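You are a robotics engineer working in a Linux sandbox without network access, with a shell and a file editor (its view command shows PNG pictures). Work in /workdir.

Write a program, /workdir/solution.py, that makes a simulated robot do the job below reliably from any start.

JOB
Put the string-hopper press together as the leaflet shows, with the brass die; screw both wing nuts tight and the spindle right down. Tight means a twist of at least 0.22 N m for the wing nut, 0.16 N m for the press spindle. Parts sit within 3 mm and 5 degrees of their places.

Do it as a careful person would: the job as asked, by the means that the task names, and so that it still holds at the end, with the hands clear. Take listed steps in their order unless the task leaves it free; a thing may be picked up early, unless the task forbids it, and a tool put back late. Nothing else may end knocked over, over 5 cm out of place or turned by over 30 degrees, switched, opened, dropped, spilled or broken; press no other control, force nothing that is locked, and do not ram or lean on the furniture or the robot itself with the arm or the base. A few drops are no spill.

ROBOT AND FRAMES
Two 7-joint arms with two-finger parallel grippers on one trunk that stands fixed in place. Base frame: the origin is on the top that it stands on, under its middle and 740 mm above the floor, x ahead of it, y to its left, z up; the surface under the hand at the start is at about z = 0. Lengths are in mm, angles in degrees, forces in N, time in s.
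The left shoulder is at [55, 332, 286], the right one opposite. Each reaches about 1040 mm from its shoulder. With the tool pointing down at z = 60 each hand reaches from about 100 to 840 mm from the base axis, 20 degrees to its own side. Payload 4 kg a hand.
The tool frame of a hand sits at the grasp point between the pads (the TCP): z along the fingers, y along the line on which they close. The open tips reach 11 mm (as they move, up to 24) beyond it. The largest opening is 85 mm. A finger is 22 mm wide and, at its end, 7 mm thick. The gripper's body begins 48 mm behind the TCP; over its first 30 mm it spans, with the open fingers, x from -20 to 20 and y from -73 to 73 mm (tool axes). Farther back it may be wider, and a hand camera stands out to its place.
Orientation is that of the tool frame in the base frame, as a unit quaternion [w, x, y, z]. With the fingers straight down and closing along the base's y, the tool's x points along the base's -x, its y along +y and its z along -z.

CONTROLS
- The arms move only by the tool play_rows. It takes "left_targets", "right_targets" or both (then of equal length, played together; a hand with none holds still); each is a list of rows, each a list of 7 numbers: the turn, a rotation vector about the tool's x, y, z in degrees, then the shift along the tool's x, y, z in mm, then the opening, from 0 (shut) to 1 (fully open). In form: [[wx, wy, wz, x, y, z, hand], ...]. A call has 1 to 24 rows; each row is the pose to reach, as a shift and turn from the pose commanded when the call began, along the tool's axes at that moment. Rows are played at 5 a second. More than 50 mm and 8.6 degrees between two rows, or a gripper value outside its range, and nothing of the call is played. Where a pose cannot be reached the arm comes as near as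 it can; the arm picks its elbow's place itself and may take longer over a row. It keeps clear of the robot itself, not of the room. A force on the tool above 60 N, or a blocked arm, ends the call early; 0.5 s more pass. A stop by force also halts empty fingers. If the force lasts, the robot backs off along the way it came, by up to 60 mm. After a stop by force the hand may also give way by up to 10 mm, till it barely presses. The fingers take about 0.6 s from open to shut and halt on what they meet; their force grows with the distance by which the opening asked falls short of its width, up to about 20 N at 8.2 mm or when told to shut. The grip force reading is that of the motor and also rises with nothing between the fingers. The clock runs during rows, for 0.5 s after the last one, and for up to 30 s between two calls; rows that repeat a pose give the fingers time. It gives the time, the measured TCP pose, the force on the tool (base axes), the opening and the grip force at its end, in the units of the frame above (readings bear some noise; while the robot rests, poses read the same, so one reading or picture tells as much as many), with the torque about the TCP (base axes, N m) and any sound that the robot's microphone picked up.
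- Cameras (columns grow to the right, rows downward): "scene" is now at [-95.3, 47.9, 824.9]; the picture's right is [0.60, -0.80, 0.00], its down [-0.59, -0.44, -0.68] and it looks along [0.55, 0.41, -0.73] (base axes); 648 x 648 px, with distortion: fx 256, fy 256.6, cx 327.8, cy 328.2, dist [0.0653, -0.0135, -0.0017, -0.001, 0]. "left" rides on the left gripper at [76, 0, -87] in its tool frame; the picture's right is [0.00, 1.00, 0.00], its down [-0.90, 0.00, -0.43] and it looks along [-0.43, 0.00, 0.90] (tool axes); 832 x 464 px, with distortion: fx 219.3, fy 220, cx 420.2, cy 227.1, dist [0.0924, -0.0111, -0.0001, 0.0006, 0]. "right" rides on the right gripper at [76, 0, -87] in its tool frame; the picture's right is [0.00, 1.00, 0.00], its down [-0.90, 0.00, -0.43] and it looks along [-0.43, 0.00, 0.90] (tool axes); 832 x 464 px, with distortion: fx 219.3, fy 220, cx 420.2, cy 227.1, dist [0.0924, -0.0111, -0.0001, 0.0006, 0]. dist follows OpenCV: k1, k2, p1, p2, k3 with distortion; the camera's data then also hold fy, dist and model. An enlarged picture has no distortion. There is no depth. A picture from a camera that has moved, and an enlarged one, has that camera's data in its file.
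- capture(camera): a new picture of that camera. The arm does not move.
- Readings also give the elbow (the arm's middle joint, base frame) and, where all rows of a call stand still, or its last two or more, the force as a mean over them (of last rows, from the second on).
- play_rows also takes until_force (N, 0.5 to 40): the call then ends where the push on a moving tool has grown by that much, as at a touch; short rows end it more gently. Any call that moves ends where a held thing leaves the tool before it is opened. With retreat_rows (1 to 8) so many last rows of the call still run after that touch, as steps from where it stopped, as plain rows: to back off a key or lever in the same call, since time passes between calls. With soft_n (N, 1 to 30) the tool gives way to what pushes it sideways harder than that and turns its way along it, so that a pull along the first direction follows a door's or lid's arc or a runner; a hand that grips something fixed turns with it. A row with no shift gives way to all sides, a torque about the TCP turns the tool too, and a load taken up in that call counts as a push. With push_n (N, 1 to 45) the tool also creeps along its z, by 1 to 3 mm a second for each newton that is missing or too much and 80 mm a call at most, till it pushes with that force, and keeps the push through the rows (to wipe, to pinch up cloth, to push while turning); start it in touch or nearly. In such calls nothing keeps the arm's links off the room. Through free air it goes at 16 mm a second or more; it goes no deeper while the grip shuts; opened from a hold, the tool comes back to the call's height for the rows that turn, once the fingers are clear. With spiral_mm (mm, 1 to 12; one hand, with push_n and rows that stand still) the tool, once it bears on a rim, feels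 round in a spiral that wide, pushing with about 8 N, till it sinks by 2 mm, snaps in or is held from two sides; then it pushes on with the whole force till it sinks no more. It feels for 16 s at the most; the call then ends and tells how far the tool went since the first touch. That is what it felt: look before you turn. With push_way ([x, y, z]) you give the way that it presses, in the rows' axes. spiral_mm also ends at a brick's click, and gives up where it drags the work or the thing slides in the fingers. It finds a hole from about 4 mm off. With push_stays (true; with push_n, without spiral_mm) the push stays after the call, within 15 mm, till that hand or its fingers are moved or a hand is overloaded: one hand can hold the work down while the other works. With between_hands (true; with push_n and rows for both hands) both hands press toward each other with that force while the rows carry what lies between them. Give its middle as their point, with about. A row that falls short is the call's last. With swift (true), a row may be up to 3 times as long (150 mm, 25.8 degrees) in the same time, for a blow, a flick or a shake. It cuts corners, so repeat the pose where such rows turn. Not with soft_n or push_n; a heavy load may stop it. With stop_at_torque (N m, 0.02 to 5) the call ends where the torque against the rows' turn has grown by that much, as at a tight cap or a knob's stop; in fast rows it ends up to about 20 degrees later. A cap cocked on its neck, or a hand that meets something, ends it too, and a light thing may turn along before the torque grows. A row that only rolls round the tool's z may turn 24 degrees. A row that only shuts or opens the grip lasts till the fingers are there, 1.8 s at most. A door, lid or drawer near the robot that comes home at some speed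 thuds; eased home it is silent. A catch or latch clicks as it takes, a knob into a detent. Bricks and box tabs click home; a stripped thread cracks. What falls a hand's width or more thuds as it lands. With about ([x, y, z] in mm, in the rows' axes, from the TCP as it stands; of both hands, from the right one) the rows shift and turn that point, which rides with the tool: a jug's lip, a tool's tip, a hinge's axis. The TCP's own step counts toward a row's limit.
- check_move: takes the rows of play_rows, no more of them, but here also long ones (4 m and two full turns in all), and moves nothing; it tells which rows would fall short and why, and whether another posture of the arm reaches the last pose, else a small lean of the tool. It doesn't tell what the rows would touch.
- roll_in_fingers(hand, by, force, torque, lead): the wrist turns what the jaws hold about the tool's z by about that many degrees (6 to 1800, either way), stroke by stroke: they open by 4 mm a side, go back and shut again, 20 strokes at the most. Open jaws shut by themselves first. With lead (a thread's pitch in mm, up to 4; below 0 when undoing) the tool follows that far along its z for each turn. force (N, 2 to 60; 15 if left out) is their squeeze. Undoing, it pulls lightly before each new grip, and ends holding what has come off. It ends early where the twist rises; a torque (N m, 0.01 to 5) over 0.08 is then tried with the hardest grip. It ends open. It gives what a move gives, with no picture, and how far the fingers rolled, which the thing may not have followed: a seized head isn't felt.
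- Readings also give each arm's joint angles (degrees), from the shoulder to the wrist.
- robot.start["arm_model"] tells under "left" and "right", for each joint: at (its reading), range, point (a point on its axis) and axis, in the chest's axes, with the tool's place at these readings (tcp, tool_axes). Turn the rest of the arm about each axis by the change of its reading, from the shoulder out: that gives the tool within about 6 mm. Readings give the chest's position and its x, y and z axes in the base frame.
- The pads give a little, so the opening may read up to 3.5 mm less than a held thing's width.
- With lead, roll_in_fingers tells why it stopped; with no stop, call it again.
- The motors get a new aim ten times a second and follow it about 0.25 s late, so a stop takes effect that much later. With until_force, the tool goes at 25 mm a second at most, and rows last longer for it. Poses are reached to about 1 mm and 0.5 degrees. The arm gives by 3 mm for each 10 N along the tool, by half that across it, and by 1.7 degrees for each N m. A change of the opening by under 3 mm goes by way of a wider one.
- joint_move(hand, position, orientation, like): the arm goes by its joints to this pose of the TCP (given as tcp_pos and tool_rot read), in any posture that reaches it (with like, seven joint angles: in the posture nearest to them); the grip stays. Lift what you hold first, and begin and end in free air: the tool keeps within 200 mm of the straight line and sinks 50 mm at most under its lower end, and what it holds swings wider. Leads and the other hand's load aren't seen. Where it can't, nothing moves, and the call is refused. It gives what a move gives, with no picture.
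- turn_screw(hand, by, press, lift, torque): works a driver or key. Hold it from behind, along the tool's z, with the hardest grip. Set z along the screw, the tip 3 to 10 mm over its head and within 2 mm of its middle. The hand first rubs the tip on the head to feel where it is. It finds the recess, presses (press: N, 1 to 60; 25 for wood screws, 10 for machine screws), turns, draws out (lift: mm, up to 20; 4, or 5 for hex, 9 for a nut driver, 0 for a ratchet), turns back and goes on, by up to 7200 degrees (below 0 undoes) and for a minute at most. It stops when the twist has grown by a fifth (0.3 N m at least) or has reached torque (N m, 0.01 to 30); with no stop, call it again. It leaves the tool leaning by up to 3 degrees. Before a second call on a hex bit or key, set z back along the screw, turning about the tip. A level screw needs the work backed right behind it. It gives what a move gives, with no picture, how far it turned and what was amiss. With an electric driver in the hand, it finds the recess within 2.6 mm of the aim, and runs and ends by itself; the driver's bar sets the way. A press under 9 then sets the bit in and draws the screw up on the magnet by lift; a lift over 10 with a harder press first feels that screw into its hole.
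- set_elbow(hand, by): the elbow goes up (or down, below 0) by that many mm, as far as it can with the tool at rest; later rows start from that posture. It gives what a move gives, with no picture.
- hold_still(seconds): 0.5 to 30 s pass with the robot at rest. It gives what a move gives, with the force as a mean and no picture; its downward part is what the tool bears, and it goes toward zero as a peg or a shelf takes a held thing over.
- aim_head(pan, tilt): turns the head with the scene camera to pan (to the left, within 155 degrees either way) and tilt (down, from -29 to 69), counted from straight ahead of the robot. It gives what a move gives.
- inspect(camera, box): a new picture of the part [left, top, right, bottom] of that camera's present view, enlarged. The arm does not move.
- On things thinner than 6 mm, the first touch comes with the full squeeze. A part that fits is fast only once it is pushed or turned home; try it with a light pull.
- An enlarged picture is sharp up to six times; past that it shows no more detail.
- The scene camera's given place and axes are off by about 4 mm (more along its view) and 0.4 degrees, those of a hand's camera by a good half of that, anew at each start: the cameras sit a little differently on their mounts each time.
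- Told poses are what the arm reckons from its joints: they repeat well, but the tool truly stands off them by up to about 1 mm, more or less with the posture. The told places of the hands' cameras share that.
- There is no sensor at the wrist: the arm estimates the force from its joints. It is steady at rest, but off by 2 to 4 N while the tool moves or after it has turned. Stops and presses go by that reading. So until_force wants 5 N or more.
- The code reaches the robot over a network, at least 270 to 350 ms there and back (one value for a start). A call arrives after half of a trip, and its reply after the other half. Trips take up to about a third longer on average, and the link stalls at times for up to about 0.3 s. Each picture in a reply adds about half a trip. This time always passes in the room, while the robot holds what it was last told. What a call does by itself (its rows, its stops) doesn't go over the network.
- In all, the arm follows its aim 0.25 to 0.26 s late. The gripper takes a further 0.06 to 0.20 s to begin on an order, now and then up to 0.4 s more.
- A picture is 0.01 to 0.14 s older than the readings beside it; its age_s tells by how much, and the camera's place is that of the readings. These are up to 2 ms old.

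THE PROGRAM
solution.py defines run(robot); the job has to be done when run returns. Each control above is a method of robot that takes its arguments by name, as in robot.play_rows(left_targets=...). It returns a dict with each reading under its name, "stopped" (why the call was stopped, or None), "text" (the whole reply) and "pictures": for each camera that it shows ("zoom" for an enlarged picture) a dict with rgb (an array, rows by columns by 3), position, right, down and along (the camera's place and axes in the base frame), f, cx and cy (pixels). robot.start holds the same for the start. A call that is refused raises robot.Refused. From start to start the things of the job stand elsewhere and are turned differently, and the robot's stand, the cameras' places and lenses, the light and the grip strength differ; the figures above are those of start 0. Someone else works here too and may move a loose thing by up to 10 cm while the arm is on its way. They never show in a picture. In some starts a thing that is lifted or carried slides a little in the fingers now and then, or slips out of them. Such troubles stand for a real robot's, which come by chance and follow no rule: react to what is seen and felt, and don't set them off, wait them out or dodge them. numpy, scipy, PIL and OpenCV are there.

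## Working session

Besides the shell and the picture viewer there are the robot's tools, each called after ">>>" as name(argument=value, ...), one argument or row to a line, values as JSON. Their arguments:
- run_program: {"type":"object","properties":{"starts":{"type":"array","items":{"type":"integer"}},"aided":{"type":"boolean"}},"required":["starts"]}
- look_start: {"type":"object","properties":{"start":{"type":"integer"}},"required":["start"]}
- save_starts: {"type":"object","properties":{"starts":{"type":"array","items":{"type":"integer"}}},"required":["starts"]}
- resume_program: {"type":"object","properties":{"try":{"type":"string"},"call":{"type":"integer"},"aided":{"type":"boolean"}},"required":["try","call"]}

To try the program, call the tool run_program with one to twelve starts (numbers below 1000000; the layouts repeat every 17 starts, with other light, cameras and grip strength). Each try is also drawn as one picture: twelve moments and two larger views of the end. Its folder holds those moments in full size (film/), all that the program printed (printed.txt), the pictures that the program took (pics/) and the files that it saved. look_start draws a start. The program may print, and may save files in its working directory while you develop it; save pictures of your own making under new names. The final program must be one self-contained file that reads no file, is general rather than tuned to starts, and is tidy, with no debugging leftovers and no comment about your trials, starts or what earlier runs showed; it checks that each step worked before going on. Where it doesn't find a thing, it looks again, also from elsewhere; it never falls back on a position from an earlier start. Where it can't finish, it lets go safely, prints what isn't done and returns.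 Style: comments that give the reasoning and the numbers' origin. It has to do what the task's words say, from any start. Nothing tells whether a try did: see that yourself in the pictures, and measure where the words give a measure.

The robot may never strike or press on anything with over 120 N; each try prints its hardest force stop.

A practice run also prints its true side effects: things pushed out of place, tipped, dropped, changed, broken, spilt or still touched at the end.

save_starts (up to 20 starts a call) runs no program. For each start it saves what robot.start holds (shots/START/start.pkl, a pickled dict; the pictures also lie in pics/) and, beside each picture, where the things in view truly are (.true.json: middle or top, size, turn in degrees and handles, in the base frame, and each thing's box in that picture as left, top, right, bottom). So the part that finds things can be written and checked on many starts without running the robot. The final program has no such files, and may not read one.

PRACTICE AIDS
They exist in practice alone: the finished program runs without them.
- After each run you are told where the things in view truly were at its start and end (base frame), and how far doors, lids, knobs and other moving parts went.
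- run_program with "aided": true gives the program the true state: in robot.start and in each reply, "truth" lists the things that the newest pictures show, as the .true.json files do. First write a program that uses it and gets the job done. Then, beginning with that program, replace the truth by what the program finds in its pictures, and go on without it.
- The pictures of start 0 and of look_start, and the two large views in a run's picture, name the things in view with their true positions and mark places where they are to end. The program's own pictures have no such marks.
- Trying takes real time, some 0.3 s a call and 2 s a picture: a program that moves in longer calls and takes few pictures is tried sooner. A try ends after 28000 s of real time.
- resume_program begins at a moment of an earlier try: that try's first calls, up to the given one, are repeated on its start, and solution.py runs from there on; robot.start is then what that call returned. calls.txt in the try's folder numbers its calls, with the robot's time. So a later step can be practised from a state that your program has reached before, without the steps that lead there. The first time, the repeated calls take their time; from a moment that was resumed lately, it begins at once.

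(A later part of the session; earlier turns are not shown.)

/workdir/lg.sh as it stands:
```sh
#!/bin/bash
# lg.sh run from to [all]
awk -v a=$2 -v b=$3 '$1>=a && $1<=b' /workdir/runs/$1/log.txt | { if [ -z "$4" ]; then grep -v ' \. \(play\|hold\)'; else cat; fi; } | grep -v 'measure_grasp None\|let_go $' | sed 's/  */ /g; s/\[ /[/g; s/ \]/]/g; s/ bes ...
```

>>> run_program(
  starts=[34,36,37,55,39,40,42,43,44,62,46,47],
  aided=true,
)

```text
start 34: the simulator could not run this start; take another

start 36: the simulator could not run this start; take another

start 37: the program ran to its end; ended at 1139 s after 526 calls; force stops 0; side effects: none; picture: runs/031_start37/film.png
truly, at the start (base frame, mm): press stand middle [373.0, 537.0, 97.0], turned -144.0 degrees; brass die middle [288.0, 673.0, 8.0], turned -93.0 degrees; press barrel middle [526.0, 734.0, 28.0], turned 50.0 degrees; wooden piston middle [460.0, 689.0, 36.0], turned -77.0 degrees; press bridge middle [499.0, 469.0, 11.0], turned 52.0 degrees; wing nut middle [169.0, 530.0, 12.0], turned -128.0 degrees; wing nut middle [176.0, 454.0, 12.0], turned -137.0 degrees; press spindle middle [317.0, 251.0, 13.0], turned 44.0 degrees; leaflet middle [218.0, -91.0, 133.0], turned -135.0 degrees; brown mailer tuck flap middle [130.0, 39.0, 2.0], turned to -0.0 degrees (shut 90.0, open 0.0); leaflet middle [595.0, 282.0, 133.0], turned -133.0 degrees; brown mailer left lid wing middle [149.0, 172.0, 2.0], turned to 0.0 degrees (shut 90.0, open 0.0); spindle holder middle [283.0, 361.0, 26.0], turned -135.0 degrees; brown mailer lid middle [72.0, 97.0, 2.0], turned to -0.0 degrees (shut 90.0, open 0.0); brown mailer left back ear middle [94.0, 242.0, 2.0], turned to 0.0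 degrees (shut 90.0, open 0.0)
truly, at the end (base frame, mm): press stand middle [373.0, 537.0, 97.0], turned -144.0 degrees; brass die middle [373.0, 537.0, 74.0], turned -180.0 degrees; press barrel middle [373.0, 538.0, 97.0], turned 122.0 degrees; wooden piston middle [373.0, 538.0, 105.0], turned -146.0 degrees; press bridge middle [373.0, 537.0, 180.0], turned 36.0 degrees; wing nut middle [314.0, 494.0, 197.0], turned -93.0 degrees; wing nut middle [431.0, 580.0, 197.0], turned -96.0 degrees; press spindle middle [373.0, 537.0, 188.0], turned 63.0 degrees; spindle holder middle [283.0, 361.0, 26.0], turned -135.0 degrees; star die middle [591.0, 583.0, 8.0], turned 45.0 degrees; leaflet middle [595.0, 282.0, 133.0], turned -133.0 degrees; leaflet middle [218.0, -91.0, 133.0], turned -135.0 degrees
truly, parts that move: brown mailer tuck flap turns from 90 (shut) to 0 (open) degrees: -0 at the start, -0 to -0 on the way, -0 at the end; brown mailer left lid wing turns from 90 (shut) to 0 (open) degrees: 0 at the start, 0 to 0 on the way, 0 at the end; brown mailer lid turns from 90 (shut) to 0 (open) degrees: -0 at the start, -0 to -0 on the way, -0 at the end; brown mailer left back ear turns from 90 (shut) to 0 (open) degrees: 0 at the start, 0 to 0 on the way, 0 at the end; brown mailer left inner wall turns from 90 (shut) to 0 (open) degrees: 0 at the start, 0 to 0 on the way, 0 at the end; brown mailer left front ear turns from 90 (shut) to 0 (open) degrees: -0 at the start, -0 to -0 on the way, -0 at the end; brown mailer left outer wall turns from 90 (shut) to 0 (open) degrees: -0 at the start, -0 to -0 on the way, -0 at the end; brown mailer left wall top turns from 90 (shut) to 0 (open) degrees: 0 at the start, 0 to 0 on the way, 0 at the end
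[79] brass die: stopped in row 19 (left hand): the held thing left the tool; the commanded pose is now the measured one | [115] barrel: it is not where it was | [526] The press is put together and tight. cpu 448 mem 194

start 55: the program ran to its end; ended at 1077 s after 502 calls; force stops 0; side effects: none; picture: runs/031_start55/film.png
truly, at the start (base frame, mm): press stand middle [235.0, -215.0, 97.0], turned 89.0 degrees; brass die middle [370.0, -481.0, 8.0], turned 74.0 degrees; press barrel middle [388.0, -172.0, 28.0], turned -55.0 degrees; wooden piston middle [183.0, -510.0, 36.0], turned 76.0 degrees; press bridge middle [81.0, -189.0, 11.0], turned -124.0 degrees; wing nut middle [398.0, -54.0, 12.0], turned 22.0 degrees; wing nut middle [328.0, -32.0, 12.0], turned 178.0 degrees; press spindle middle [253.0, 18.0, 12.0], turned 158.0 degrees; oil cup middle [368.0, -569.0, 14.0], turned 65.0 degrees; oil cup middle [369.0, -659.0, 14.0], turned 100.0 degrees; oil cup middle [282.0, -564.0, 14.0], turned 120.0 degrees; oil cup middle [290.0, -653.0, 14.0], turned 90.0 degrees; oil cup middle [212.0, -649.0, 14.0], turned 75.0 degrees; lamp foot middle [255.0, -800.0, 115.0], turned 90.0 degrees; small bead middle [125.0, -680.0, 7.0], turned 90.0 degrees; brown mailer left inner wall middle [290.0, 86.0, 2.0], turned to -0.0 degrees (shut 90.0, open 0.0)
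truly, at the end (base frame, mm): press stand middle [235.0, -215.0, 97.0], turned 89.0 degrees; brass die middle [235.0, -216.0, 74.0], turned -137.0 degrees; press barrel middle [235.0, -215.0, 97.0], turned -55.0 degrees; wooden piston middle [235.0, -216.0, 105.0], turned -179.0 degrees; press bridge middle [235.0, -216.0, 180.0], turned 89.0 degrees; wing nut middle [234.0, -287.0, 197.0], turned -17.0 degrees; wing nut middle [236.0, -143.0, 197.0], turned 159.0 degrees; press spindle middle [235.0, -216.0, 188.0], turned -59.0 degrees; spindle holder middle [155.0, -55.0, 26.0], turned 90.0 degrees; lotus knob middle [185.0, -575.0, 27.0], turned -90.0 degrees; small bead middle [125.0, -680.0, 7.0], turned 90.0 degrees; oil cup middle [212.0, -649.0, 14.0], turned 75.0 degrees; star die middle [95.0, -430.0, 8.0], turned -90.0 degrees; leaflet middle [-94.0, -800.0, 133.0], turned 90.0 degrees; oil cup middle [282.0, -564.0, 14.0], turned 120.0 degrees
truly, parts that move: brown mailer left inner wall turns from 90 (shut) to 0 (open) degrees: -0 at the start, -0 to -0 on the way, -0 at the end; brown mailer left front ear turns from 90 (shut) to 0 (open) degrees: -0 at the start, -0 to -0 on the way, -0 at the end; brown mailer front wall turns from 90 (shut) to 0 (open) degrees: -0 at the start, -0 to -0 on the way, -0 at the end; brown mailer right outer wall turns from 90 (shut) to 0 (open) degrees: -0 at the start, -0 to -0 on the way, -0 at the end; brown mailer right front ear turns from 90 (shut) to 0 (open) degrees: -0 at the start, -0 to -0 on the way, -0 at the end; brown mailer right wall top turns from 90 (shut) to 0 (open) degrees: -0 at the start, -0 to -0 on the way, -0 at the end; brown mailer back wall turns from 90 (shut) to 0 (open) degrees: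 -0 at the start, -0 to -0 on the way, -0 at the end; brown mailer right back ear turns from 90 (shut) to 0 (open) degrees: 0 at the start, 0 to 0 on the way, 0 at the end
[68] brass die: it is not where it was | [183] bridge: stopped in row 8 (left hand): the held thing left the tool; the commanded pose is now the measured one | [313] wing nut: stopped in row 8 (left hand): the held thing left the tool; the commanded pose is now the measured one | [502] The press is put together and tight. cpu 80 mem 190

start 39: the program ran to its end; ended at 1029 s after 471 calls; force stops 0; side effects: none; picture: runs/031_start39/film.png
truly, at the start (base frame, mm): press stand middle [377.0, 602.0, 97.0], turned 119.0 degrees; brass die middle [416.0, 783.0, 8.0], turned 176.0 degrees; press barrel middle [289.0, 766.0, 28.0], turned 90.0 degrees; wooden piston middle [503.0, 724.0, 36.0], turned 162.0 degrees; press bridge middle [473.0, 410.0, 11.0], turned 31.0 degrees; wing nut middle [195.0, 467.0, 12.0], turned -20.0 degrees; wing nut middle [242.0, 529.0, 12.0], turned -53.0 degrees; press spindle middle [361.0, 301.0, 13.0], turned 37.0 degrees; leaflet middle [218.0, -96.0, 133.0], turned -135.0 degrees; brown mailer tuck flap middle [130.0, 39.0, 2.0], turned to -0.0 degrees (shut 90.0, open 0.0); brown mailer left lid wing middle [149.0, 172.0, 2.0], turned to 0.0 degrees (shut 90.0, open 0.0); brown mailer lid middle [72.0, 97.0, 2.0], turned to -0.0 degrees (shut 90.0, open 0.0); spindle holder middle [283.0, 361.0, 26.0], turned -135.0 degrees
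truly, at the end (base frame, mm): press stand middle [377.0, 602.0, 97.0], turned 119.0 degrees; brass die middle [378.0, 602.0, 74.0], turned -155.0 degrees; press barrel middle [378.0, 603.0, 97.0], turned 116.0 degrees; wooden piston middle [378.0, 603.0, 105.0], turned -170.0 degrees; press bridge middle [378.0, 601.0, 180.0], turned -61.0 degrees; wing nut middle [342.0, 665.0, 197.0], turned 101.0 degrees; wing nut middle [412.0, 538.0, 197.0], turned -93.0 degrees; press spindle middle [378.0, 601.0, 188.0], turned 101.0 degrees; star die middle [591.0, 583.0, 8.0], turned 45.0 degrees; spindle holder middle [283.0, 361.0, 26.0], turned -135.0 degrees; leaflet middle [218.0, -96.0, 133.0], turned -135.0 degrees; oil cup middle [554.0, 810.0, 14.0], turned -105.0 degrees; leaflet middle [635.0, 358.0, 133.0], turned -135.0 degrees; lotus knob middle [629.0, 749.0, 27.0], turned 45.0 degrees
truly, parts that move: brown mailer tuck flap turns from 90 (shut) to 0 (open) degrees: -0 at the start, -0 to -0 on the way, -0 at the end; brown mailer left lid wing turns from 90 (shut) to 0 (open) degrees: 0 at the start, 0 to 0 on the way, 0 at the end; brown mailer lid turns from 90 (shut) to 0 (open) degrees: -0 at the start, -0 to -0 on the way, -0 at the end; brown mailer left inner wall turns from 90 (shut) to 0 (open) degrees: 0 at the start, 0 to 0 on the way, 0 at the end; brown mailer left wall top turns from 90 (shut) to 0 (open) degrees: 0 at the start, 0 to 0 on the way, 0 at the end; brown mailer left front ear turns from 90 (shut) to 0 (open) degrees: -0 at the start, -0 to -0 on the way, -0 at the end; brown mailer left back ear turns from 90 (shut) to 0 (open) degrees: 0 at the start, 0 to 0 on the way, 0 at the end; brown mailer left outer wall turns from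 90 (shut) to 0 (open) degrees: -0 at the start, -0 to -0 on the way, -0 at the end
[74] brass die: stopped in row 9 (left hand): the held thing left the tool; the commanded pose is now the measured one | [471] The press is put together and tight. cpu 73 mem 209

start 40: the program ran to its end; ended at 961 s after 442 calls; force stops 0; side effects: none; picture: runs/031_start40/film.png
truly, at the start (base frame, mm): press stand middle [388.0, 551.0, 97.0], turned -132.0 degrees; brass die middle [397.0, 756.0, 8.0], turned 175.0 degrees; press barrel middle [272.0, 607.0, 28.0], turned -129.0 degrees; wooden piston middle [588.0, 650.0, 36.0], turned -9.0 degrees; press bridge middle [466.0, 402.0, 11.0], turned -100.0 degrees; wing nut middle [209.0, 577.0, 12.0], turned -163.0 degrees; wing nut middle [225.0, 498.0, 12.0], turned 108.0 degrees; press spindle middle [201.0, 398.0, 13.0], turned 135.0 degrees; leaflet middle [252.0, -124.0, 133.0], turned -135.0 degrees; brown mailer left lid wing middle [184.0, 137.0, 2.0], turned to 0.0 degrees (shut 90.0, open 0.0); brown mailer tuck flap middle [166.0, 4.0, 2.0], turned to -0.0 degrees (shut 90.0, open 0.0); spindle holder middle [318.0, 325.0, 26.0], turned -135.0 degrees; oil cup middle [531.0, 839.0, 14.0], turned -160.0 degrees
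truly, at the end (base frame, mm): press stand middle [388.0, 551.0, 97.0], turned -133.0 degrees; brass die middle [388.0, 551.0, 74.0], turned -123.0 degrees; press barrel middle [388.0, 551.0, 97.0], turned -142.0 degrees; wooden piston middle [387.0, 551.0, 105.0], turned 38.0 degrees; press bridge middle [387.0, 551.0, 180.0], turned -132.0 degrees; wing nut middle [339.0, 498.0, 197.0], turned -92.0 degrees; wing nut middle [437.0, 604.0, 197.0], turned 80.0 degrees; press spindle middle [387.0, 551.0, 188.0], turned 108.0 degrees; leaflet middle [252.0, -124.0, 133.0], turned -135.0 degrees; spindle holder middle [318.0, 325.0, 26.0], turned -135.0 degrees; star die middle [626.0, 548.0, 8.0], turned 45.0 degrees; leaflet middle [631.0, 304.0, 133.0], turned -137.0 degrees
truly, parts that move: brown mailer left lid wing turns from 90 (shut) to 0 (open) degrees: 0 at the start, 0 to 0 on the way, 0 at the end; brown mailer tuck flap turns from 90 (shut) to 0 (open) degrees: -0 at the start, -0 to -0 on the way, -0 at the end; brown mailer left inner wall turns from 90 (shut) to 0 (open) degrees: 0 at the start, 0 to 0 on the way, 0 at the end; brown mailer left wall top turns from 90 (shut) to 0 (open) degrees: 0 at the start, 0 to 0 on the way, 0 at the end; brown mailer left front ear turns from 90 (shut) to 0 (open) degrees: -0 at the start, -0 to -0 on the way, -0 at the end; brown mailer left back ear turns from 90 (shut) to 0 (open) degrees: 0 at the start, 0 to 0 on the way, 0 at the end; brown mailer left outer wall turns from 90 (shut) to 0 (open) degrees: -0 at the start, -0 to -0 on the way, -0 at the end; brown mailer front wall turns from 90 (shut) to 0 (open) degrees: 0 at the start, 0 to 0 on the way, 0 at the end
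[442] The press is put together and tight. cpu 67 mem 195

start 42: the program ran to its end; ended at 1035 s after 493 calls; force stops 0; side effects: none; picture: runs/031_start42/film.png
truly, at the start (base frame, mm): press stand middle [367.0, 595.0, 97.0], turned -133.0 degrees; brass die middle [177.0, 575.0, 8.0], turned 141.0 degrees; press barrel middle [436.0, 762.0, 28.0], turned 14.0 degrees; wooden piston middle [523.0, 691.0, 36.0], turned 34.0 degrees; press bridge middle [430.0, 414.0, 11.0], turned -125.0 degrees; wing nut middle [118.0, 529.0, 12.0], turned 51.0 degrees; wing nut middle [204.0, 491.0, 12.0], turned 172.0 degrees; press spindle middle [317.0, 250.0, 13.0], turned -40.0 degrees; leaflet middle [218.0, -93.0, 133.0], turned -135.0 degrees; brown mailer tuck flap middle [130.0, 39.0, 2.0], turned to -0.0 degrees (shut 90.0, open 0.0); brown mailer left lid wing middle [149.0, 172.0, 2.0], turned to 0.0 degrees (shut 90.0, open 0.0); brown mailer lid middle [72.0, 97.0, 2.0], turned to -0.0 degrees (shut 90.0, open 0.0); spindle holder middle [283.0, 361.0, 26.0], turned -135.0 degrees; brown mailer left inner wall middle [88.0, 356.0, 2.0], turned to 0.0 degrees (shut 90.0, open 0.0)
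truly, at the end (base frame, mm): press stand middle [367.0, 595.0, 97.0], turned -133.0 degrees; brass die middle [367.0, 595.0, 74.0], turned 143.0 degrees; press barrel middle [367.0, 595.0, 97.0], turned -59.0 degrees; wooden piston middle [367.0, 596.0, 105.0], turned 80.0 degrees; press bridge middle [366.0, 595.0, 180.0], turned -133.0 degrees; wing nut middle [318.0, 543.0, 197.0], turned 91.0 degrees; wing nut middle [417.0, 648.0, 197.0], turned 106.0 degrees; press spindle middle [366.0, 595.0, 188.0], turned 170.0 degrees; spindle holder middle [283.0, 361.0, 26.0], turned -135.0 degrees; star die middle [591.0, 583.0, 8.0], turned 45.0 degrees; leaflet middle [618.0, 368.0, 133.0], turned -138.0 degrees; leaflet middle [212.0, -82.0, 133.0], turned -136.0 degrees
truly, parts that move: brown mailer tuck flap turns from 90 (shut) to 0 (open) degrees: -0 at the start, -0 to -0 on the way, -0 at the end; brown mailer left lid wing turns from 90 (shut) to 0 (open) degrees: 0 at the start, 0 to 0 on the way, 0 at the end; brown mailer lid turns from 90 (shut) to 0 (open) degrees: -0 at the start, -0 to -0 on the way, -0 at the end; brown mailer left inner wall turns from 90 (shut) to 0 (open) degrees: 0 at the start, 0 to 0 on the way, 0 at the end; brown mailer left front ear turns from 90 (shut) to 0 (open) degrees: -0 at the start, -0 to -0 on the way, -0 at the end; brown mailer left outer wall turns from 90 (shut) to 0 (open) degrees: -0 at the start, -0 to -0 on the way, -0 at the end; brown mailer left back ear turns from 90 (shut) to 0 (open) degrees: 0 at the start, 0 to 0 on the way, 0 at the end; brown mailer front wall turns from 90 (shut) to 0 (open) degrees: 0 at the start, 0 to 0 on the way, 0 at the end
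[493] The press is put together and tight. cpu 78 mem 194

start 43: the program ran to its end; ended at 1012 s after 455 calls; force stops 0; side effects: none; picture: runs/031_start43/film.png
truly, at the start (base frame, mm): press stand middle [197.0, -400.0, 97.0], turned 85.0 degrees; press barrel middle [272.0, -569.0, 28.0], turned 174.0 degrees; wooden piston middle [65.0, -681.0, 36.0], turned 67.0 degrees; press bridge middle [319.0, -300.0, 11.0], turned -89.0 degrees; wing nut middle [356.0, -117.0, 12.0], turned 117.0 degrees; wing nut middle [249.0, -210.0, 12.0], turned 28.0 degrees; press spindle middle [72.0, -116.0, 13.0], turned 174.0 degrees; oil cup middle [318.0, -719.0, 14.0], turned 65.0 degrees; brown mailer left front ear middle [326.0, 13.0, 2.0], turned to -0.0 degrees (shut 90.0, open 0.0); oil cup middle [232.0, -714.0, 14.0], turned 120.0 degrees; brown mailer left inner wall middle [240.0, -64.0, 2.0], turned to 0.0 degrees (shut 90.0, open 0.0); brown mailer left wall top middle [240.0, -30.0, 2.0], turned to 0.0 degrees (shut 90.0, open 0.0); brown mailer left outer wall middle [240.0, 3.0, 2.0], turned to -0.0 degrees (shut 90.0, open 0.0); brown mailer front wall middle [327.0, 130.0, 2.0], turned to 0.0 degrees (shut 90.0, open 0.0); oil cup middle [319.0, -809.0, 14.0], turned 100.0 degrees
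truly, at the end (base frame, mm): press stand middle [197.0, -400.0, 97.0], turned 85.0 degrees; brass die middle [197.0, -399.0, 74.0], turned 121.0 degrees; press barrel middle [196.0, -399.0, 97.0], turned 139.0 degrees; wooden piston middle [196.0, -400.0, 105.0], turned 48.0 degrees; press bridge middle [196.0, -400.0, 180.0], turned 85.0 degrees; wing nut middle [203.0, -328.0, 197.0], turned 50.0 degrees; wing nut middle [190.0, -471.0, 197.0], turned 7.0 degrees; press spindle middle [196.0, -400.0, 188.0], turned 85.0 degrees; brown mailer right inner wall middle [240.0, 323.0, 2.0], turned to -0.0 degrees (shut 90.0, open 0.0); brown mailer right front ear middle [326.0, 247.0, 2.0], turned to -0.0 degrees (shut 90.0, open 0.0); brown mailer right wall top middle [240.0, 290.0, 2.0], turned to -0.0 degrees (shut 90.0, open 0.0); brown mailer right outer wall middle [240.0, 256.0, 2.0], turned to 0.0 degrees (shut 90.0, open 0.0); oil cup middle [232.0, -714.0, 14.0], turned 120.0 degrees; oil cup middle [318.0, -719.0, 14.0], turned 65.0 degrees
truly, parts that move: brown mailer left front ear turns from 90 (shut) to 0 (open) degrees: -0 at the start, -0 to -0 on the way, -0 at the end; brown mailer left inner wall turns from 90 (shut) to 0 (open) degrees: 0 at the start, 0 to 0.1 on the way, 0.1 at the end; brown mailer left wall top turns from 90 (shut) to 0 (open) degrees: 0 at the start, -0.1 to 0 on the way, -0.1 at the end; brown mailer left outer wall turns from 90 (shut) to 0 (open) degrees: -0 at the start, -0 to -0 on the way, 0 at the end; brown mailer front wall turns from 90 (shut) to 0 (open) degrees: 0 at the start, 0 to 0 on the way, 0 at the end; brown mailer right front ear turns from 90 (shut) to 0 (open) degrees: -0 at the start, -0 to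 -0 on the way, -0 at the end; brown mailer right inner wall turns from 90 (shut) to 0 (open) degrees: 0 at the start, 0 to 0 on the way, -0 at the end; brown mailer right wall top turns from 90 (shut) to 0 (open) degrees: 0 at the start, 0 to 0 on the way, -0 at the end
[455] The press is put together and tight. cpu 70 mem 184

start 44: the program ran to its end; ended at 1272 s after 669 calls; force stops 0; side effects: none; picture: runs/031_start44/film.png
truly, at the start (base frame, mm): press stand middle [300.0, 600.0, 97.0], turned -94.0 degrees; brass die middle [372.0, 779.0, 8.0], turned 35.0 degrees; press barrel middle [438.0, 704.0, 28.0], turned 12.0 degrees; wooden piston middle [542.0, 652.0, 36.0], turned 9.0 degrees; press bridge middle [416.0, 343.0, 11.0], turned 46.0 degrees; wing nut middle [123.0, 548.0, 12.0], turned -90.0 degrees; wing nut middle [166.0, 388.0, 12.0], turned 136.0 degrees; press spindle middle [451.0, 487.0, 13.0], turned 46.0 degrees; leaflet middle [218.0, -91.0, 133.0], turned -135.0 degrees; oil cup middle [496.0, 874.0, 14.0], turned -160.0 degrees; brown mailer tuck flap middle [130.0, 39.0, 2.0], turned to -0.0 degrees (shut 90.0, open 0.0); brown mailer left lid wing middle [149.0, 172.0, 2.0], turned to 0.0 degrees (shut 90.0, open 0.0); oil cup middle [554.0, 810.0, 14.0], turned -105.0 degrees
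truly, at the end (base frame, mm): press stand middle [300.0, 600.0, 97.0], turned -94.0 degrees; brass die middle [300.0, 600.0, 74.0], turned 1.0 degrees; press barrel middle [300.0, 599.0, 97.0], turned -36.0 degrees; wooden piston middle [300.0, 598.0, 105.0], turned 36.0 degrees; press bridge middle [300.0, 599.0, 180.0], turned 86.0 degrees; wing nut middle [295.0, 528.0, 197.0], turned -83.0 degrees; wing nut middle [305.0, 671.0, 197.0], turned 110.0 degrees; press spindle middle [300.0, 599.0, 188.0], turned 57.0 degrees; spindle holder middle [283.0, 361.0, 26.0], turned -135.0 degrees; leaflet middle [216.0, -88.0, 133.0], turned -135.0 degrees
truly, parts that move: brown mailer tuck flap turns from 90 (shut) to 0 (open) degrees: -0 at the start, -0 to -0 on the way, -0 at the end; brown mailer left lid wing turns from 90 (shut) to 0 (open) degrees: 0 at the start, 0 to 0 on the way, 0 at the end; brown mailer left inner wall turns from 90 (shut) to 0 (open) degrees: 0 at the start, 0 to 0 on the way, 0 at the end; brown mailer left front ear turns from 90 (shut) to 0 (open) degrees: -0 at the start, -0 to -0 on the way, -0 at the end; brown mailer left outer wall turns from 90 (shut) to 0 (open) degrees: -0 at the start, -0 to -0 on the way, -0 at the end; brown mailer left back ear turns from 90 (shut) to 0 (open) degrees: 0 at the start, 0 to 0 on the way, 0 at the end; brown mailer left wall top turns from 90 (shut) to 0 (open) degrees: 0 at the start, 0 to 0 on the way, 0 at the end; brown mailer lid turns from 90 (shut) to 0 (open) degrees: -0 at the start, -0 to -0 on the way, -0 at the end
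[421] spindle: it is not where it was | [445] spindle: it is not where it was | [455] spindle: it is not where it was | [465] spindle: it is not where it was | [475] spindle: it is not where it was | [485] spindle: it is not where it was | [495] spindle: it is not where it was | [508] spindle: it is not where it was | [518] spindle: it is not where it was | [531] spindle: it is not where it was | [556] spindle: the arm fell short of its pose | [587] spindle: it has shifted in the fingers | [669] The press is put together and tight. cpu 124 mem 190

start 62: the program ran to its end; ended at 935 s after 432 calls; force stops 0; side effects: none; picture: runs/031_start62/film.png
truly, at the start (base frame, mm): press stand middle [397.0, 497.0, 97.0], turned 59.0 degrees; brass die middle [334.0, 709.0, 8.0], turned 60.0 degrees; press barrel middle [430.0, 744.0, 28.0], turned 134.0 degrees; wooden piston middle [255.0, 638.0, 36.0], turned -110.0 degrees; press bridge middle [462.0, 371.0, 11.0], turned 41.0 degrees; wing nut middle [225.0, 556.0, 12.0], turned -143.0 degrees; wing nut middle [185.0, 434.0, 12.0], turned 24.0 degrees; press spindle middle [247.0, 411.0, 35.0], turned 52.0 degrees; leaflet middle [218.0, -91.0, 133.0], turned -135.0 degrees; leaflet middle [608.0, 310.0, 133.0], turned -134.0 degrees; spindle holder middle [284.0, 360.0, 26.0], turned -135.0 degrees; brown mailer left lid wing middle [149.0, 172.0, 2.0], turned to 0.0 degrees (shut 90.0, open 0.0); brown mailer tuck flap middle [130.0, 39.0, 2.0], turned to -0.0 degrees (shut 90.0, open 0.0); brown mailer left inner wall middle [87.0, 356.0, 2.0], turned to 0.0 degrees (shut 90.0, open 0.0)
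truly, at the end (base frame, mm): press stand middle [398.0, 497.0, 97.0], turned 59.0 degrees; brass die middle [398.0, 497.0, 74.0], turned 44.0 degrees; press barrel middle [398.0, 497.0, 97.0], turned 88.0 degrees; wooden piston middle [399.0, 497.0, 105.0], turned 159.0 degrees; press bridge middle [398.0, 498.0, 180.0], turned 59.0 degrees; wing nut middle [361.0, 435.0, 197.0], turned -113.0 degrees; wing nut middle [435.0, 559.0, 197.0], turned 92.0 degrees; press spindle middle [398.0, 498.0, 188.0], turned 90.0 degrees; spindle holder middle [284.0, 360.0, 26.0], turned -135.0 degrees; leaflet middle [608.0, 310.0, 133.0], turned -134.0 degrees; star die middle [590.0, 583.0, 8.0], turned 45.0 degrees; leaflet middle [218.0, -91.0, 133.0], turned -135.0 degrees
truly, parts that move: brown mailer left lid wing turns from 90 (shut) to 0 (open) degrees: 0 at the start, 0 to 0 on the way, 0 at the end; brown mailer tuck flap turns from 90 (shut) to 0 (open) degrees: -0 at the start, -0 to -0 on the way, -0 at the end; brown mailer left inner wall turns from 90 (shut) to 0 (open) degrees: 0 at the start, 0 to 0 on the way, 0 at the end; brown mailer left wall top turns from 90 (shut) to 0 (open) degrees: 0 at the start, 0 to 0 on the way, 0 at the end; brown mailer left front ear turns from 90 (shut) to 0 (open) degrees: -0 at the start, -0 to -0 on the way, -0 at the end; brown mailer left outer wall turns from 90 (shut) to 0 (open) degrees: -0 at the start, -0 to -0 on the way, -0 at the end; brown mailer left back ear turns from 90 (shut) to 0 (open) degrees: 0 at the start, 0 to 0 on the way, 0 at the end; brown mailer lid turns from 90 (shut) to 0 (open) degrees: -0 at the start, -0 to -0 on the way, -0 at the end
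[432] The press is put together and tight. cpu 65 mem 196

start 46: the program ran to its end; ended at 1333 s after 544 calls; force stops 0; side effects: none; picture: runs/031_start46/film.png
truly, at the start (base frame, mm): press stand middle [402.0, 511.0, 97.0], turned -47.0 degrees; brass die middle [213.0, 527.0, 8.0], turned 129.0 degrees; press barrel middle [471.0, 631.0, 28.0], turned 167.0 degrees; wooden piston middle [560.0, 694.0, 36.0], turned -98.0 degrees; press bridge middle [450.0, 326.0, 11.0], turned -130.0 degrees; wing nut middle [298.0, 412.0, 12.0], turned 136.0 degrees; wing nut middle [192.0, 453.0, 12.0], turned -72.0 degrees; press spindle middle [346.0, 208.0, 13.0], turned 61.0 degrees; leaflet middle [252.0, -122.0, 133.0], turned -136.0 degrees; brown mailer tuck flap middle [166.0, 4.0, 2.0], turned to -0.0 degrees (shut 90.0, open 0.0); brown mailer left lid wing middle [184.0, 137.0, 2.0], turned to 0.0 degrees (shut 90.0, open 0.0); star die middle [626.0, 548.0, 8.0], turned 45.0 degrees; brown mailer lid middle [108.0, 62.0, 2.0], turned to -0.0 degrees (shut 90.0, open 0.0); spindle holder middle [318.0, 325.0, 26.0], turned -135.0 degrees; brown mailer left back ear middle [129.0, 206.0, 2.0], turned to 0.0 degrees (shut 90.0, open 0.0); lotus knob middle [665.0, 714.0, 27.0], turned 45.0 degrees
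truly, at the end (base frame, mm): press stand middle [402.0, 512.0, 97.0], turned -47.0 degrees; brass die middle [403.0, 512.0, 74.0], turned 143.0 degrees; press barrel middle [404.0, 512.0, 97.0], turned 165.0 degrees; wooden piston middle [404.0, 512.0, 105.0], turned -114.0 degrees; press bridge middle [403.0, 511.0, 180.0], turned 133.0 degrees; wing nut middle [452.0, 459.0, 197.0], turned 78.0 degrees; wing nut middle [353.0, 564.0, 197.0], turned -74.0 degrees; press spindle middle [403.0, 511.0, 188.0], turned 128.0 degrees; spindle holder middle [318.0, 325.0, 26.0], turned -135.0 degrees; leaflet middle [253.0, -124.0, 133.0], turned -135.0 degrees; star die middle [626.0, 548.0, 8.0], turned 45.0 degrees; leaflet middle [672.0, 283.0, 133.0], turned -133.0 degrees
truly, parts that move: brown mailer tuck flap turns from 90 (shut) to 0 (open) degrees: -0 at the start, -0 to -0 on the way, -0 at the end; brown mailer left lid wing turns from 90 (shut) to 0 (open) degrees: 0 at the start, 0 to 0 on the way, 0 at the end; brown mailer lid turns from 90 (shut) to 0 (open) degrees: -0 at the start, -0 to -0 on the way, -0 at the end; brown mailer left back ear turns from 90 (shut) to 0 (open) degrees: 0 at the start, 0 to 0 on the way, 0 at the end; brown mailer left inner wall turns from 90 (shut) to 0 (open) degrees: 0 at the start, 0 to 0 on the way, 0 at the end; brown mailer left wall top turns from 90 (shut) to 0 (open) degrees: 0 at the start, 0 to 0 on the way, 0 at the end; brown mailer left front ear turns from 90 (shut) to 0 (open) degrees: -0 at the start, -0 to -0 on the way, -0 at the end; brown mailer left outer wall turns from 90 (shut) to 0 (open) degrees: -0 at the start, -0 to -0 on the way, -0 at the end
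[86] brass die: it is not where it was | [123] barrel: it is not where it was | [137] barrel: it is not where it was | [544] The press is put together and tight. cpu 973 mem 196

start 47: the program ran to its end; ended at 1125 s after 526 calls; force stops 0; side effects: none; picture: runs/031_start47/film.png
truly, at the start (base frame, mm): press stand middle [372.0, 546.0, 97.0], turned -143.0 degrees; brass die middle [157.0, 502.0, 8.0], turned -7.0 degrees; press barrel middle [381.0, 787.0, 28.0], turned 99.0 degrees; wooden piston middle [657.0, 645.0, 36.0], turned 139.0 degrees; press bridge middle [494.0, 468.0, 11.0], turned -141.0 degrees; wing nut middle [182.0, 366.0, 12.0], turned 64.0 degrees; wing nut middle [222.0, 433.0, 12.0], turned 169.0 degrees; press spindle middle [398.0, 322.0, 13.0], turned -42.0 degrees; leaflet middle [218.0, -91.0, 133.0], turned -135.0 degrees; leaflet middle [622.0, 308.0, 133.0], turned -133.0 degrees; spindle holder middle [283.0, 361.0, 26.0], turned -135.0 degrees; brown mailer tuck flap middle [130.0, 39.0, 2.0], turned to -0.0 degrees (shut 90.0, open 0.0); star die middle [591.0, 583.0, 8.0], turned 45.0 degrees; brown mailer left lid wing middle [149.0, 172.0, 2.0], turned to 0.0 degrees (shut 90.0, open 0.0); brown mailer lid middle [72.0, 97.0, 2.0], turned to -0.0 degrees (shut 90.0, open 0.0)
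truly, at the end (base frame, mm): press stand middle [372.0, 546.0, 97.0], turned -143.0 degrees; brass die middle [372.0, 545.0, 74.0], turned -59.0 degrees; press barrel middle [372.0, 546.0, 97.0], turned 46.0 degrees; wooden piston middle [372.0, 545.0, 105.0], turned 176.0 degrees; press bridge middle [372.0, 546.0, 180.0], turned -143.0 degrees; wing nut middle [314.0, 502.0, 197.0], turned -90.0 degrees; wing nut middle [429.0, 589.0, 197.0], turned 104.0 degrees; press spindle middle [372.0, 546.0, 188.0], turned 69.0 degrees; spindle holder middle [283.0, 361.0, 26.0], turned -135.0 degrees; star die middle [591.0, 583.0, 8.0], turned 45.0 degrees; leaflet middle [217.0, -89.0, 133.0], turned -135.0 degrees; leaflet middle [622.0, 308.0, 133.0], turned -133.0 degrees
truly, parts that move: brown mailer tuck flap turns from 90 (shut) to 0 (open) degrees: -0 at the start, -0 to -0 on the way, -0 at the end; brown mailer left lid wing turns from 90 (shut) to 0 (open) degrees: 0 at the start, 0 to 0 on the way, 0 at the end; brown mailer lid turns from 90 (shut) to 0 (open) degrees: -0 at the start, -0 to -0 on the way, -0 at the end; brown mailer left inner wall turns from 90 (shut) to 0 (open) degrees: 0 at the start, 0 to 0 on the way, 0 at the end; brown mailer left front ear turns from 90 (shut) to 0 (open) degrees: -0 at the start, -0 to -0 on the way, -0 at the end; brown mailer left outer wall turns from 90 (shut) to 0 (open) degrees: -0 at the start, -0 to -0 on the way, -0 at the end; brown mailer left back ear turns from 90 (shut) to 0 (open) degrees: 0 at the start, 0 to 0 on the way, 0 at the end; brown mailer front wall turns from 90 (shut) to 0 (open) degrees: 0 at the start, 0 to 0 on the way, 0 at the end
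[169] wing nut: the fingers did not close on it | [526] The press is put together and tight. cpu 82 mem 194
```

```bash
cd /workdir; ./lg.sh 031_start44 405 470 | head -50; ./lg.sh 031_start44 528 600 | grep -v "spindle False" | head -40
```

```text
 406 808.1 stroke -> 180 () 44 True total 2164
 410 816.9 stroke -> 50 (0.6, 3) 20 True total 2208
 412 819.7 mount spindle checkpoint 412
 414 819.7 next_move -> left w13.4 c0.0 [446.4 492.6 26.5] h135.7 l144.0 => [287.1 603.4 213.7] h161.5 l120.0 True
 414 819.7 pick spindle w13.4 [446.4 492.6 26.5] h135.7 l144.0
 418 826.8 recognise -> spindle True [419.4 519.1 17.8] h45.7 l96.0 m0.52 s0.82 p107 n19 | true [451. 487. 13.] y46.0 t96 err [0.4 0.9 0.2]
 421 830.9 recognise -> spindle False [418.5 517.9 8.6] h45.9 l92.7 m0.45 s0.64 p59 n21 | true [451. 487. 13.] y46.0 t96 err [-0.2 -0.4 -6.5]
 421 830.9 PRINT spindle: it is not where it was; trying again
 421 830.9 recover 
 423 834.8 search spindle
 423 834.8 change_to left
 425 836.2 recognise -> spindle False [419.6 519.4 17.1] h45.6 l95.7 m0.43 s0.65 p55 n21 | true [451. 487. 13.] y46.0 t96 err [0.5 1.1 -0.3]
 427 836.2 recognise -> spindle False [129.9 328.9 7.1] h144.3 l62.2 m0.26 s1.00 p4 n20 | true [451. 487. 13.] y46.0 t96 err [-299.6 -124.6 15.]
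 428 836.2 recognise -> spindle False [291.6 355.8 2.1] h141.8 l44.4 m0.35 s1.00 p29 n20 | true [451. 487. 13.] y46.0 t96 err [-142.6 -104.6 21.3]
 429 836.2 recognise -> spindle False [122.5 329.6 7.2] h141.9 l64.8 m0.24 s1.00 p-3 n20 | true [451. 487. 13.] y46.0 t96 err [-304.5 -124.4 13.4]
 430 836.2 recognise -> spindle False [283.7 366.3 0.2] h135.7 l41.8 m0.32 s1.00 p20 n20 | true [451. 487. 13.] y46.0 t96 err [-146.5 -99. 20.8]
 431 836.2 recognise -> spindle False [275.9 357.4 -5.8] h136.7 l44.2 m0.39 s1.00 p39 n20 | true [451. 487. 13.] y46.0 t96 err [-154.2 -106.3 13.5]
 436 853.7 recognise -> spindle True [418.9 518.3 16.5] h45.9 l96.0 m0.65 s0.89 p176 n19 | true [451. 487. 13.] y46.0 t96 err [0. 0.2 -1.2]
 438 853.7 next_move -> left w13.4 c0.0 [445.8 492.4 25.9] h135.7 l144.0 => [287.1 603.4 213.7] h161.5 l120.0 True
 438 853.7 pick spindle w13.4 [445.8 492.4 25.9] h135.7 l144.0
 442 862.9 recognise -> spindle True [418.3 518.5 17.1] h45.7 l96.0 m0.53 s1.00 p129 n19 | true [451. 487. 13.] y46.0 t96 err [-0.6 0.2 -0.6]
 445 867.3 recognise -> spindle False [418.6 518.1 12.6] h45.8 l94.5 m0.46 s0.63 p60 n21 | true [451. 487. 13.] y46.0 t96 err [-0.2 -0.2 -3.9]
 445 867.3 PRINT spindle: it is not where it was; trying again
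 445 867.3 recover 
 447 871.3 search spindle
 447 871.3 change_to left
 449 872.6 recognise -> spindle True [420.4 520. 19.5] h45.2 l97.8 m0.47 s0.66 p70 n21 | true [451. 487. 13.] y46.0 t96 err [0.8 1.3 0.4]
 451 872.6 next_move -> left w13.4 c0.0 [447.4 493.8 27.7] h132.8 l142.1 => [287.1 603.4 213.7] h161.5 l120.0 True
 451 872.6 pick spindle w13.4 [447.4 493.8 27.7] h132.8 l142.1
 455 878.0 recognise -> spindle False [421.9 521. 22.2] h45.3 l98.8 m0.41 s0.69 p51 n21 | true [451. 487. 13.] y46.0 t96 err [2.9 3.1 2.3]
 455 878.0 PRINT spindle: it is not where it was; trying again
 455 878.0 recover 
 457 882.0 search spindle
 457 882.0 change_to left
 459 883.3 recognise -> spindle True [418.3 518.4 14.3] h45.8 l93.8 m0.49 s0.89 p97 n21 | true [451. 487. 13.] y46.0 t96 err [1.1 0.6 -0.9]
 461 883.3 next_move -> left w13.4 c0.0 [444.8 492.6 25.2] h135.8 l146.2 => [287.1 603.4 213.7] h161.5 l120.0 True
 461 883.3 pick spindle w13.4 [444.8 492.6 25.2] h135.8 l146.2
 465 889.4 recognise -> spindle False [415.6 515.4 17.9] h45.8 l97.1 m0.38 s0.70 p44 n21 | true [451. 487. 13.] y46.0 t96 err [-3.5 -2.9 -0.6]
 465 889.4 PRINT spindle: it is not where it was; trying again
 465 889.4 recover 
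 467 893.5 search spindle
 467 893.5 change_to left
 469 894.8 recognise -> spindle True [418.1 518.6 14.1] h45.9 l94.0 m0.51 s0.90 p108 n21 | true [451. 487. 13.] y46.0 t96 err [-0.7 0.4 -2.8]
 528 961.4 recognise -> spindle True [420.7 519.1 26.9] h45.8 l100.1 m0.48 s0.66 p72 n21 | true [451. 487. 13.] y46.0 t96 err [1.1 1. 6.]
 531 965.4 PRINT spindle: it is not where it was; trying again
 531 965.4 recover 
 533 969.6 search spindle
 533 969.6 change_to left
 546 988.4 recognise -> spindle True [418.9 518. 16.5] h45.8 l96.0 m0.67 s0.89 p184 n19 | true [451. 487. 13.] y46.0 t96 err [0. -0.2 -1.3]
 548 988.4 next_move -> left w13.4 c0.0 [445.7 492. 25.9] h135.7 l144.0 => [287.1 603.4 213.7] h161.5 l120.0 True
 548 988.4 pick spindle w13.4 [445.7 492. 25.9] h135.7 l144.0
 552 997.6 recognise -> spindle True [418.3 518.2 16.9] h45.7 l95.8 m0.52 s1.00 p124 n21 | true [451. 487. 13.] y46.0 t96 err [-0.5 0.2 -0.6]
 555 1002.0 recognise -> spindle True [419.2 518.7 12.7] h45.3 l94.4 m0.46 s0.63 p61 n21 | true [451. 487. 13.] y46.0 t96 err [-0. 0. -3.8]
 556 1006.1 PRINT spindle: the arm fell short of its pose; trying again
 556 1006.1 recover 
 558 1008.9 search spindle
 558 1008.9 change_to left
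 570 1026.2 recognise -> spindle True [419. 518.3 16.7] h45.9 l96.0 m0.64 s0.88 p170 n19 | true [451. 487. 13.] y46.0 t96 err [0.1 0.1 -1.]
 572 1026.2 next_move -> left w13.4 c0.0 [445.8 492.3 26.1] h135.7 l144.0 => [287.1 603.4 213.7] h161.5 l120.0 True
 572 1026.2 pick spindle w13.4 [445.8 492.3 26.1] h135.7 l144.0
 576 1035.5 recognise -> spindle True [418.7 518.2 17.9] h45.8 l96.5 m0.54 s1.00 p134 n19 | true [451. 487. 13.] y46.0 t96 err [-0.2 0. -0.2]
 579 1039.8 recognise -> spindle True [418.4 518.4 12.8] h45.7 l94.3 m0.46 s0.63 p60 n21 | true [451. 487. 13.] y46.0 t96 err [-0.4 0.1 -3.6]
 581 1045.2 put spindle checkpoint 581
 581 1045.2 put spindle
 582 1045.2 next_move -> left w13.4 c0.0 [444.7 489.5 26.1] h135.9 l145.8 => [285. 606.4 215.4] h145.8 l119.9 True
 582 1045.2 insert spindle
 587 1055.4 measure_grasp -> moved [-0. -0. -0.] [-0. -0. 0.] [292. 602.6 212.] h57.0 l7.8 m0.33 s0.32 p12 n2 | true [295. 600. 257.] y56.0 t2 err [3.1 1.8 -0.5]
 587 1055.4 PRINT spindle: it has shifted in the fingers; trying again
 587 1055.4 recover 
 589 1058.5 put spindle checkpoint 589
 589 1058.5 put spindle
 590 1058.5 next_move -> left w13.4 c0.0 [444.7 489.5 26.1] h135.9 l145.8 => [285. 606.4 215.4] h145.8 l119.9 True
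 590 1058.5 insert spindle
 594 1062.4 measure_grasp -> moved [-1.1 6.3 0.2] [6.8 -0.1 -0.1] [293.9 602.3 214.3] h56.5 l6.7 m0.37 s0.28 p15 n2 | true [296. 600. 260.] y56.0 t2 err [2.3 -0.6 -1.]
 595 1062.4 measure_stand -> [299.1 599.2 -0.4] h86.2 l0.4 m0.63 s0.33 p370 n2 | true [300. 600. 97.] y-94.0 t0 err [-0.3 -0.7 -0.4]
 600 1071.6 search spindle
 600 1071.6 change_to left
```

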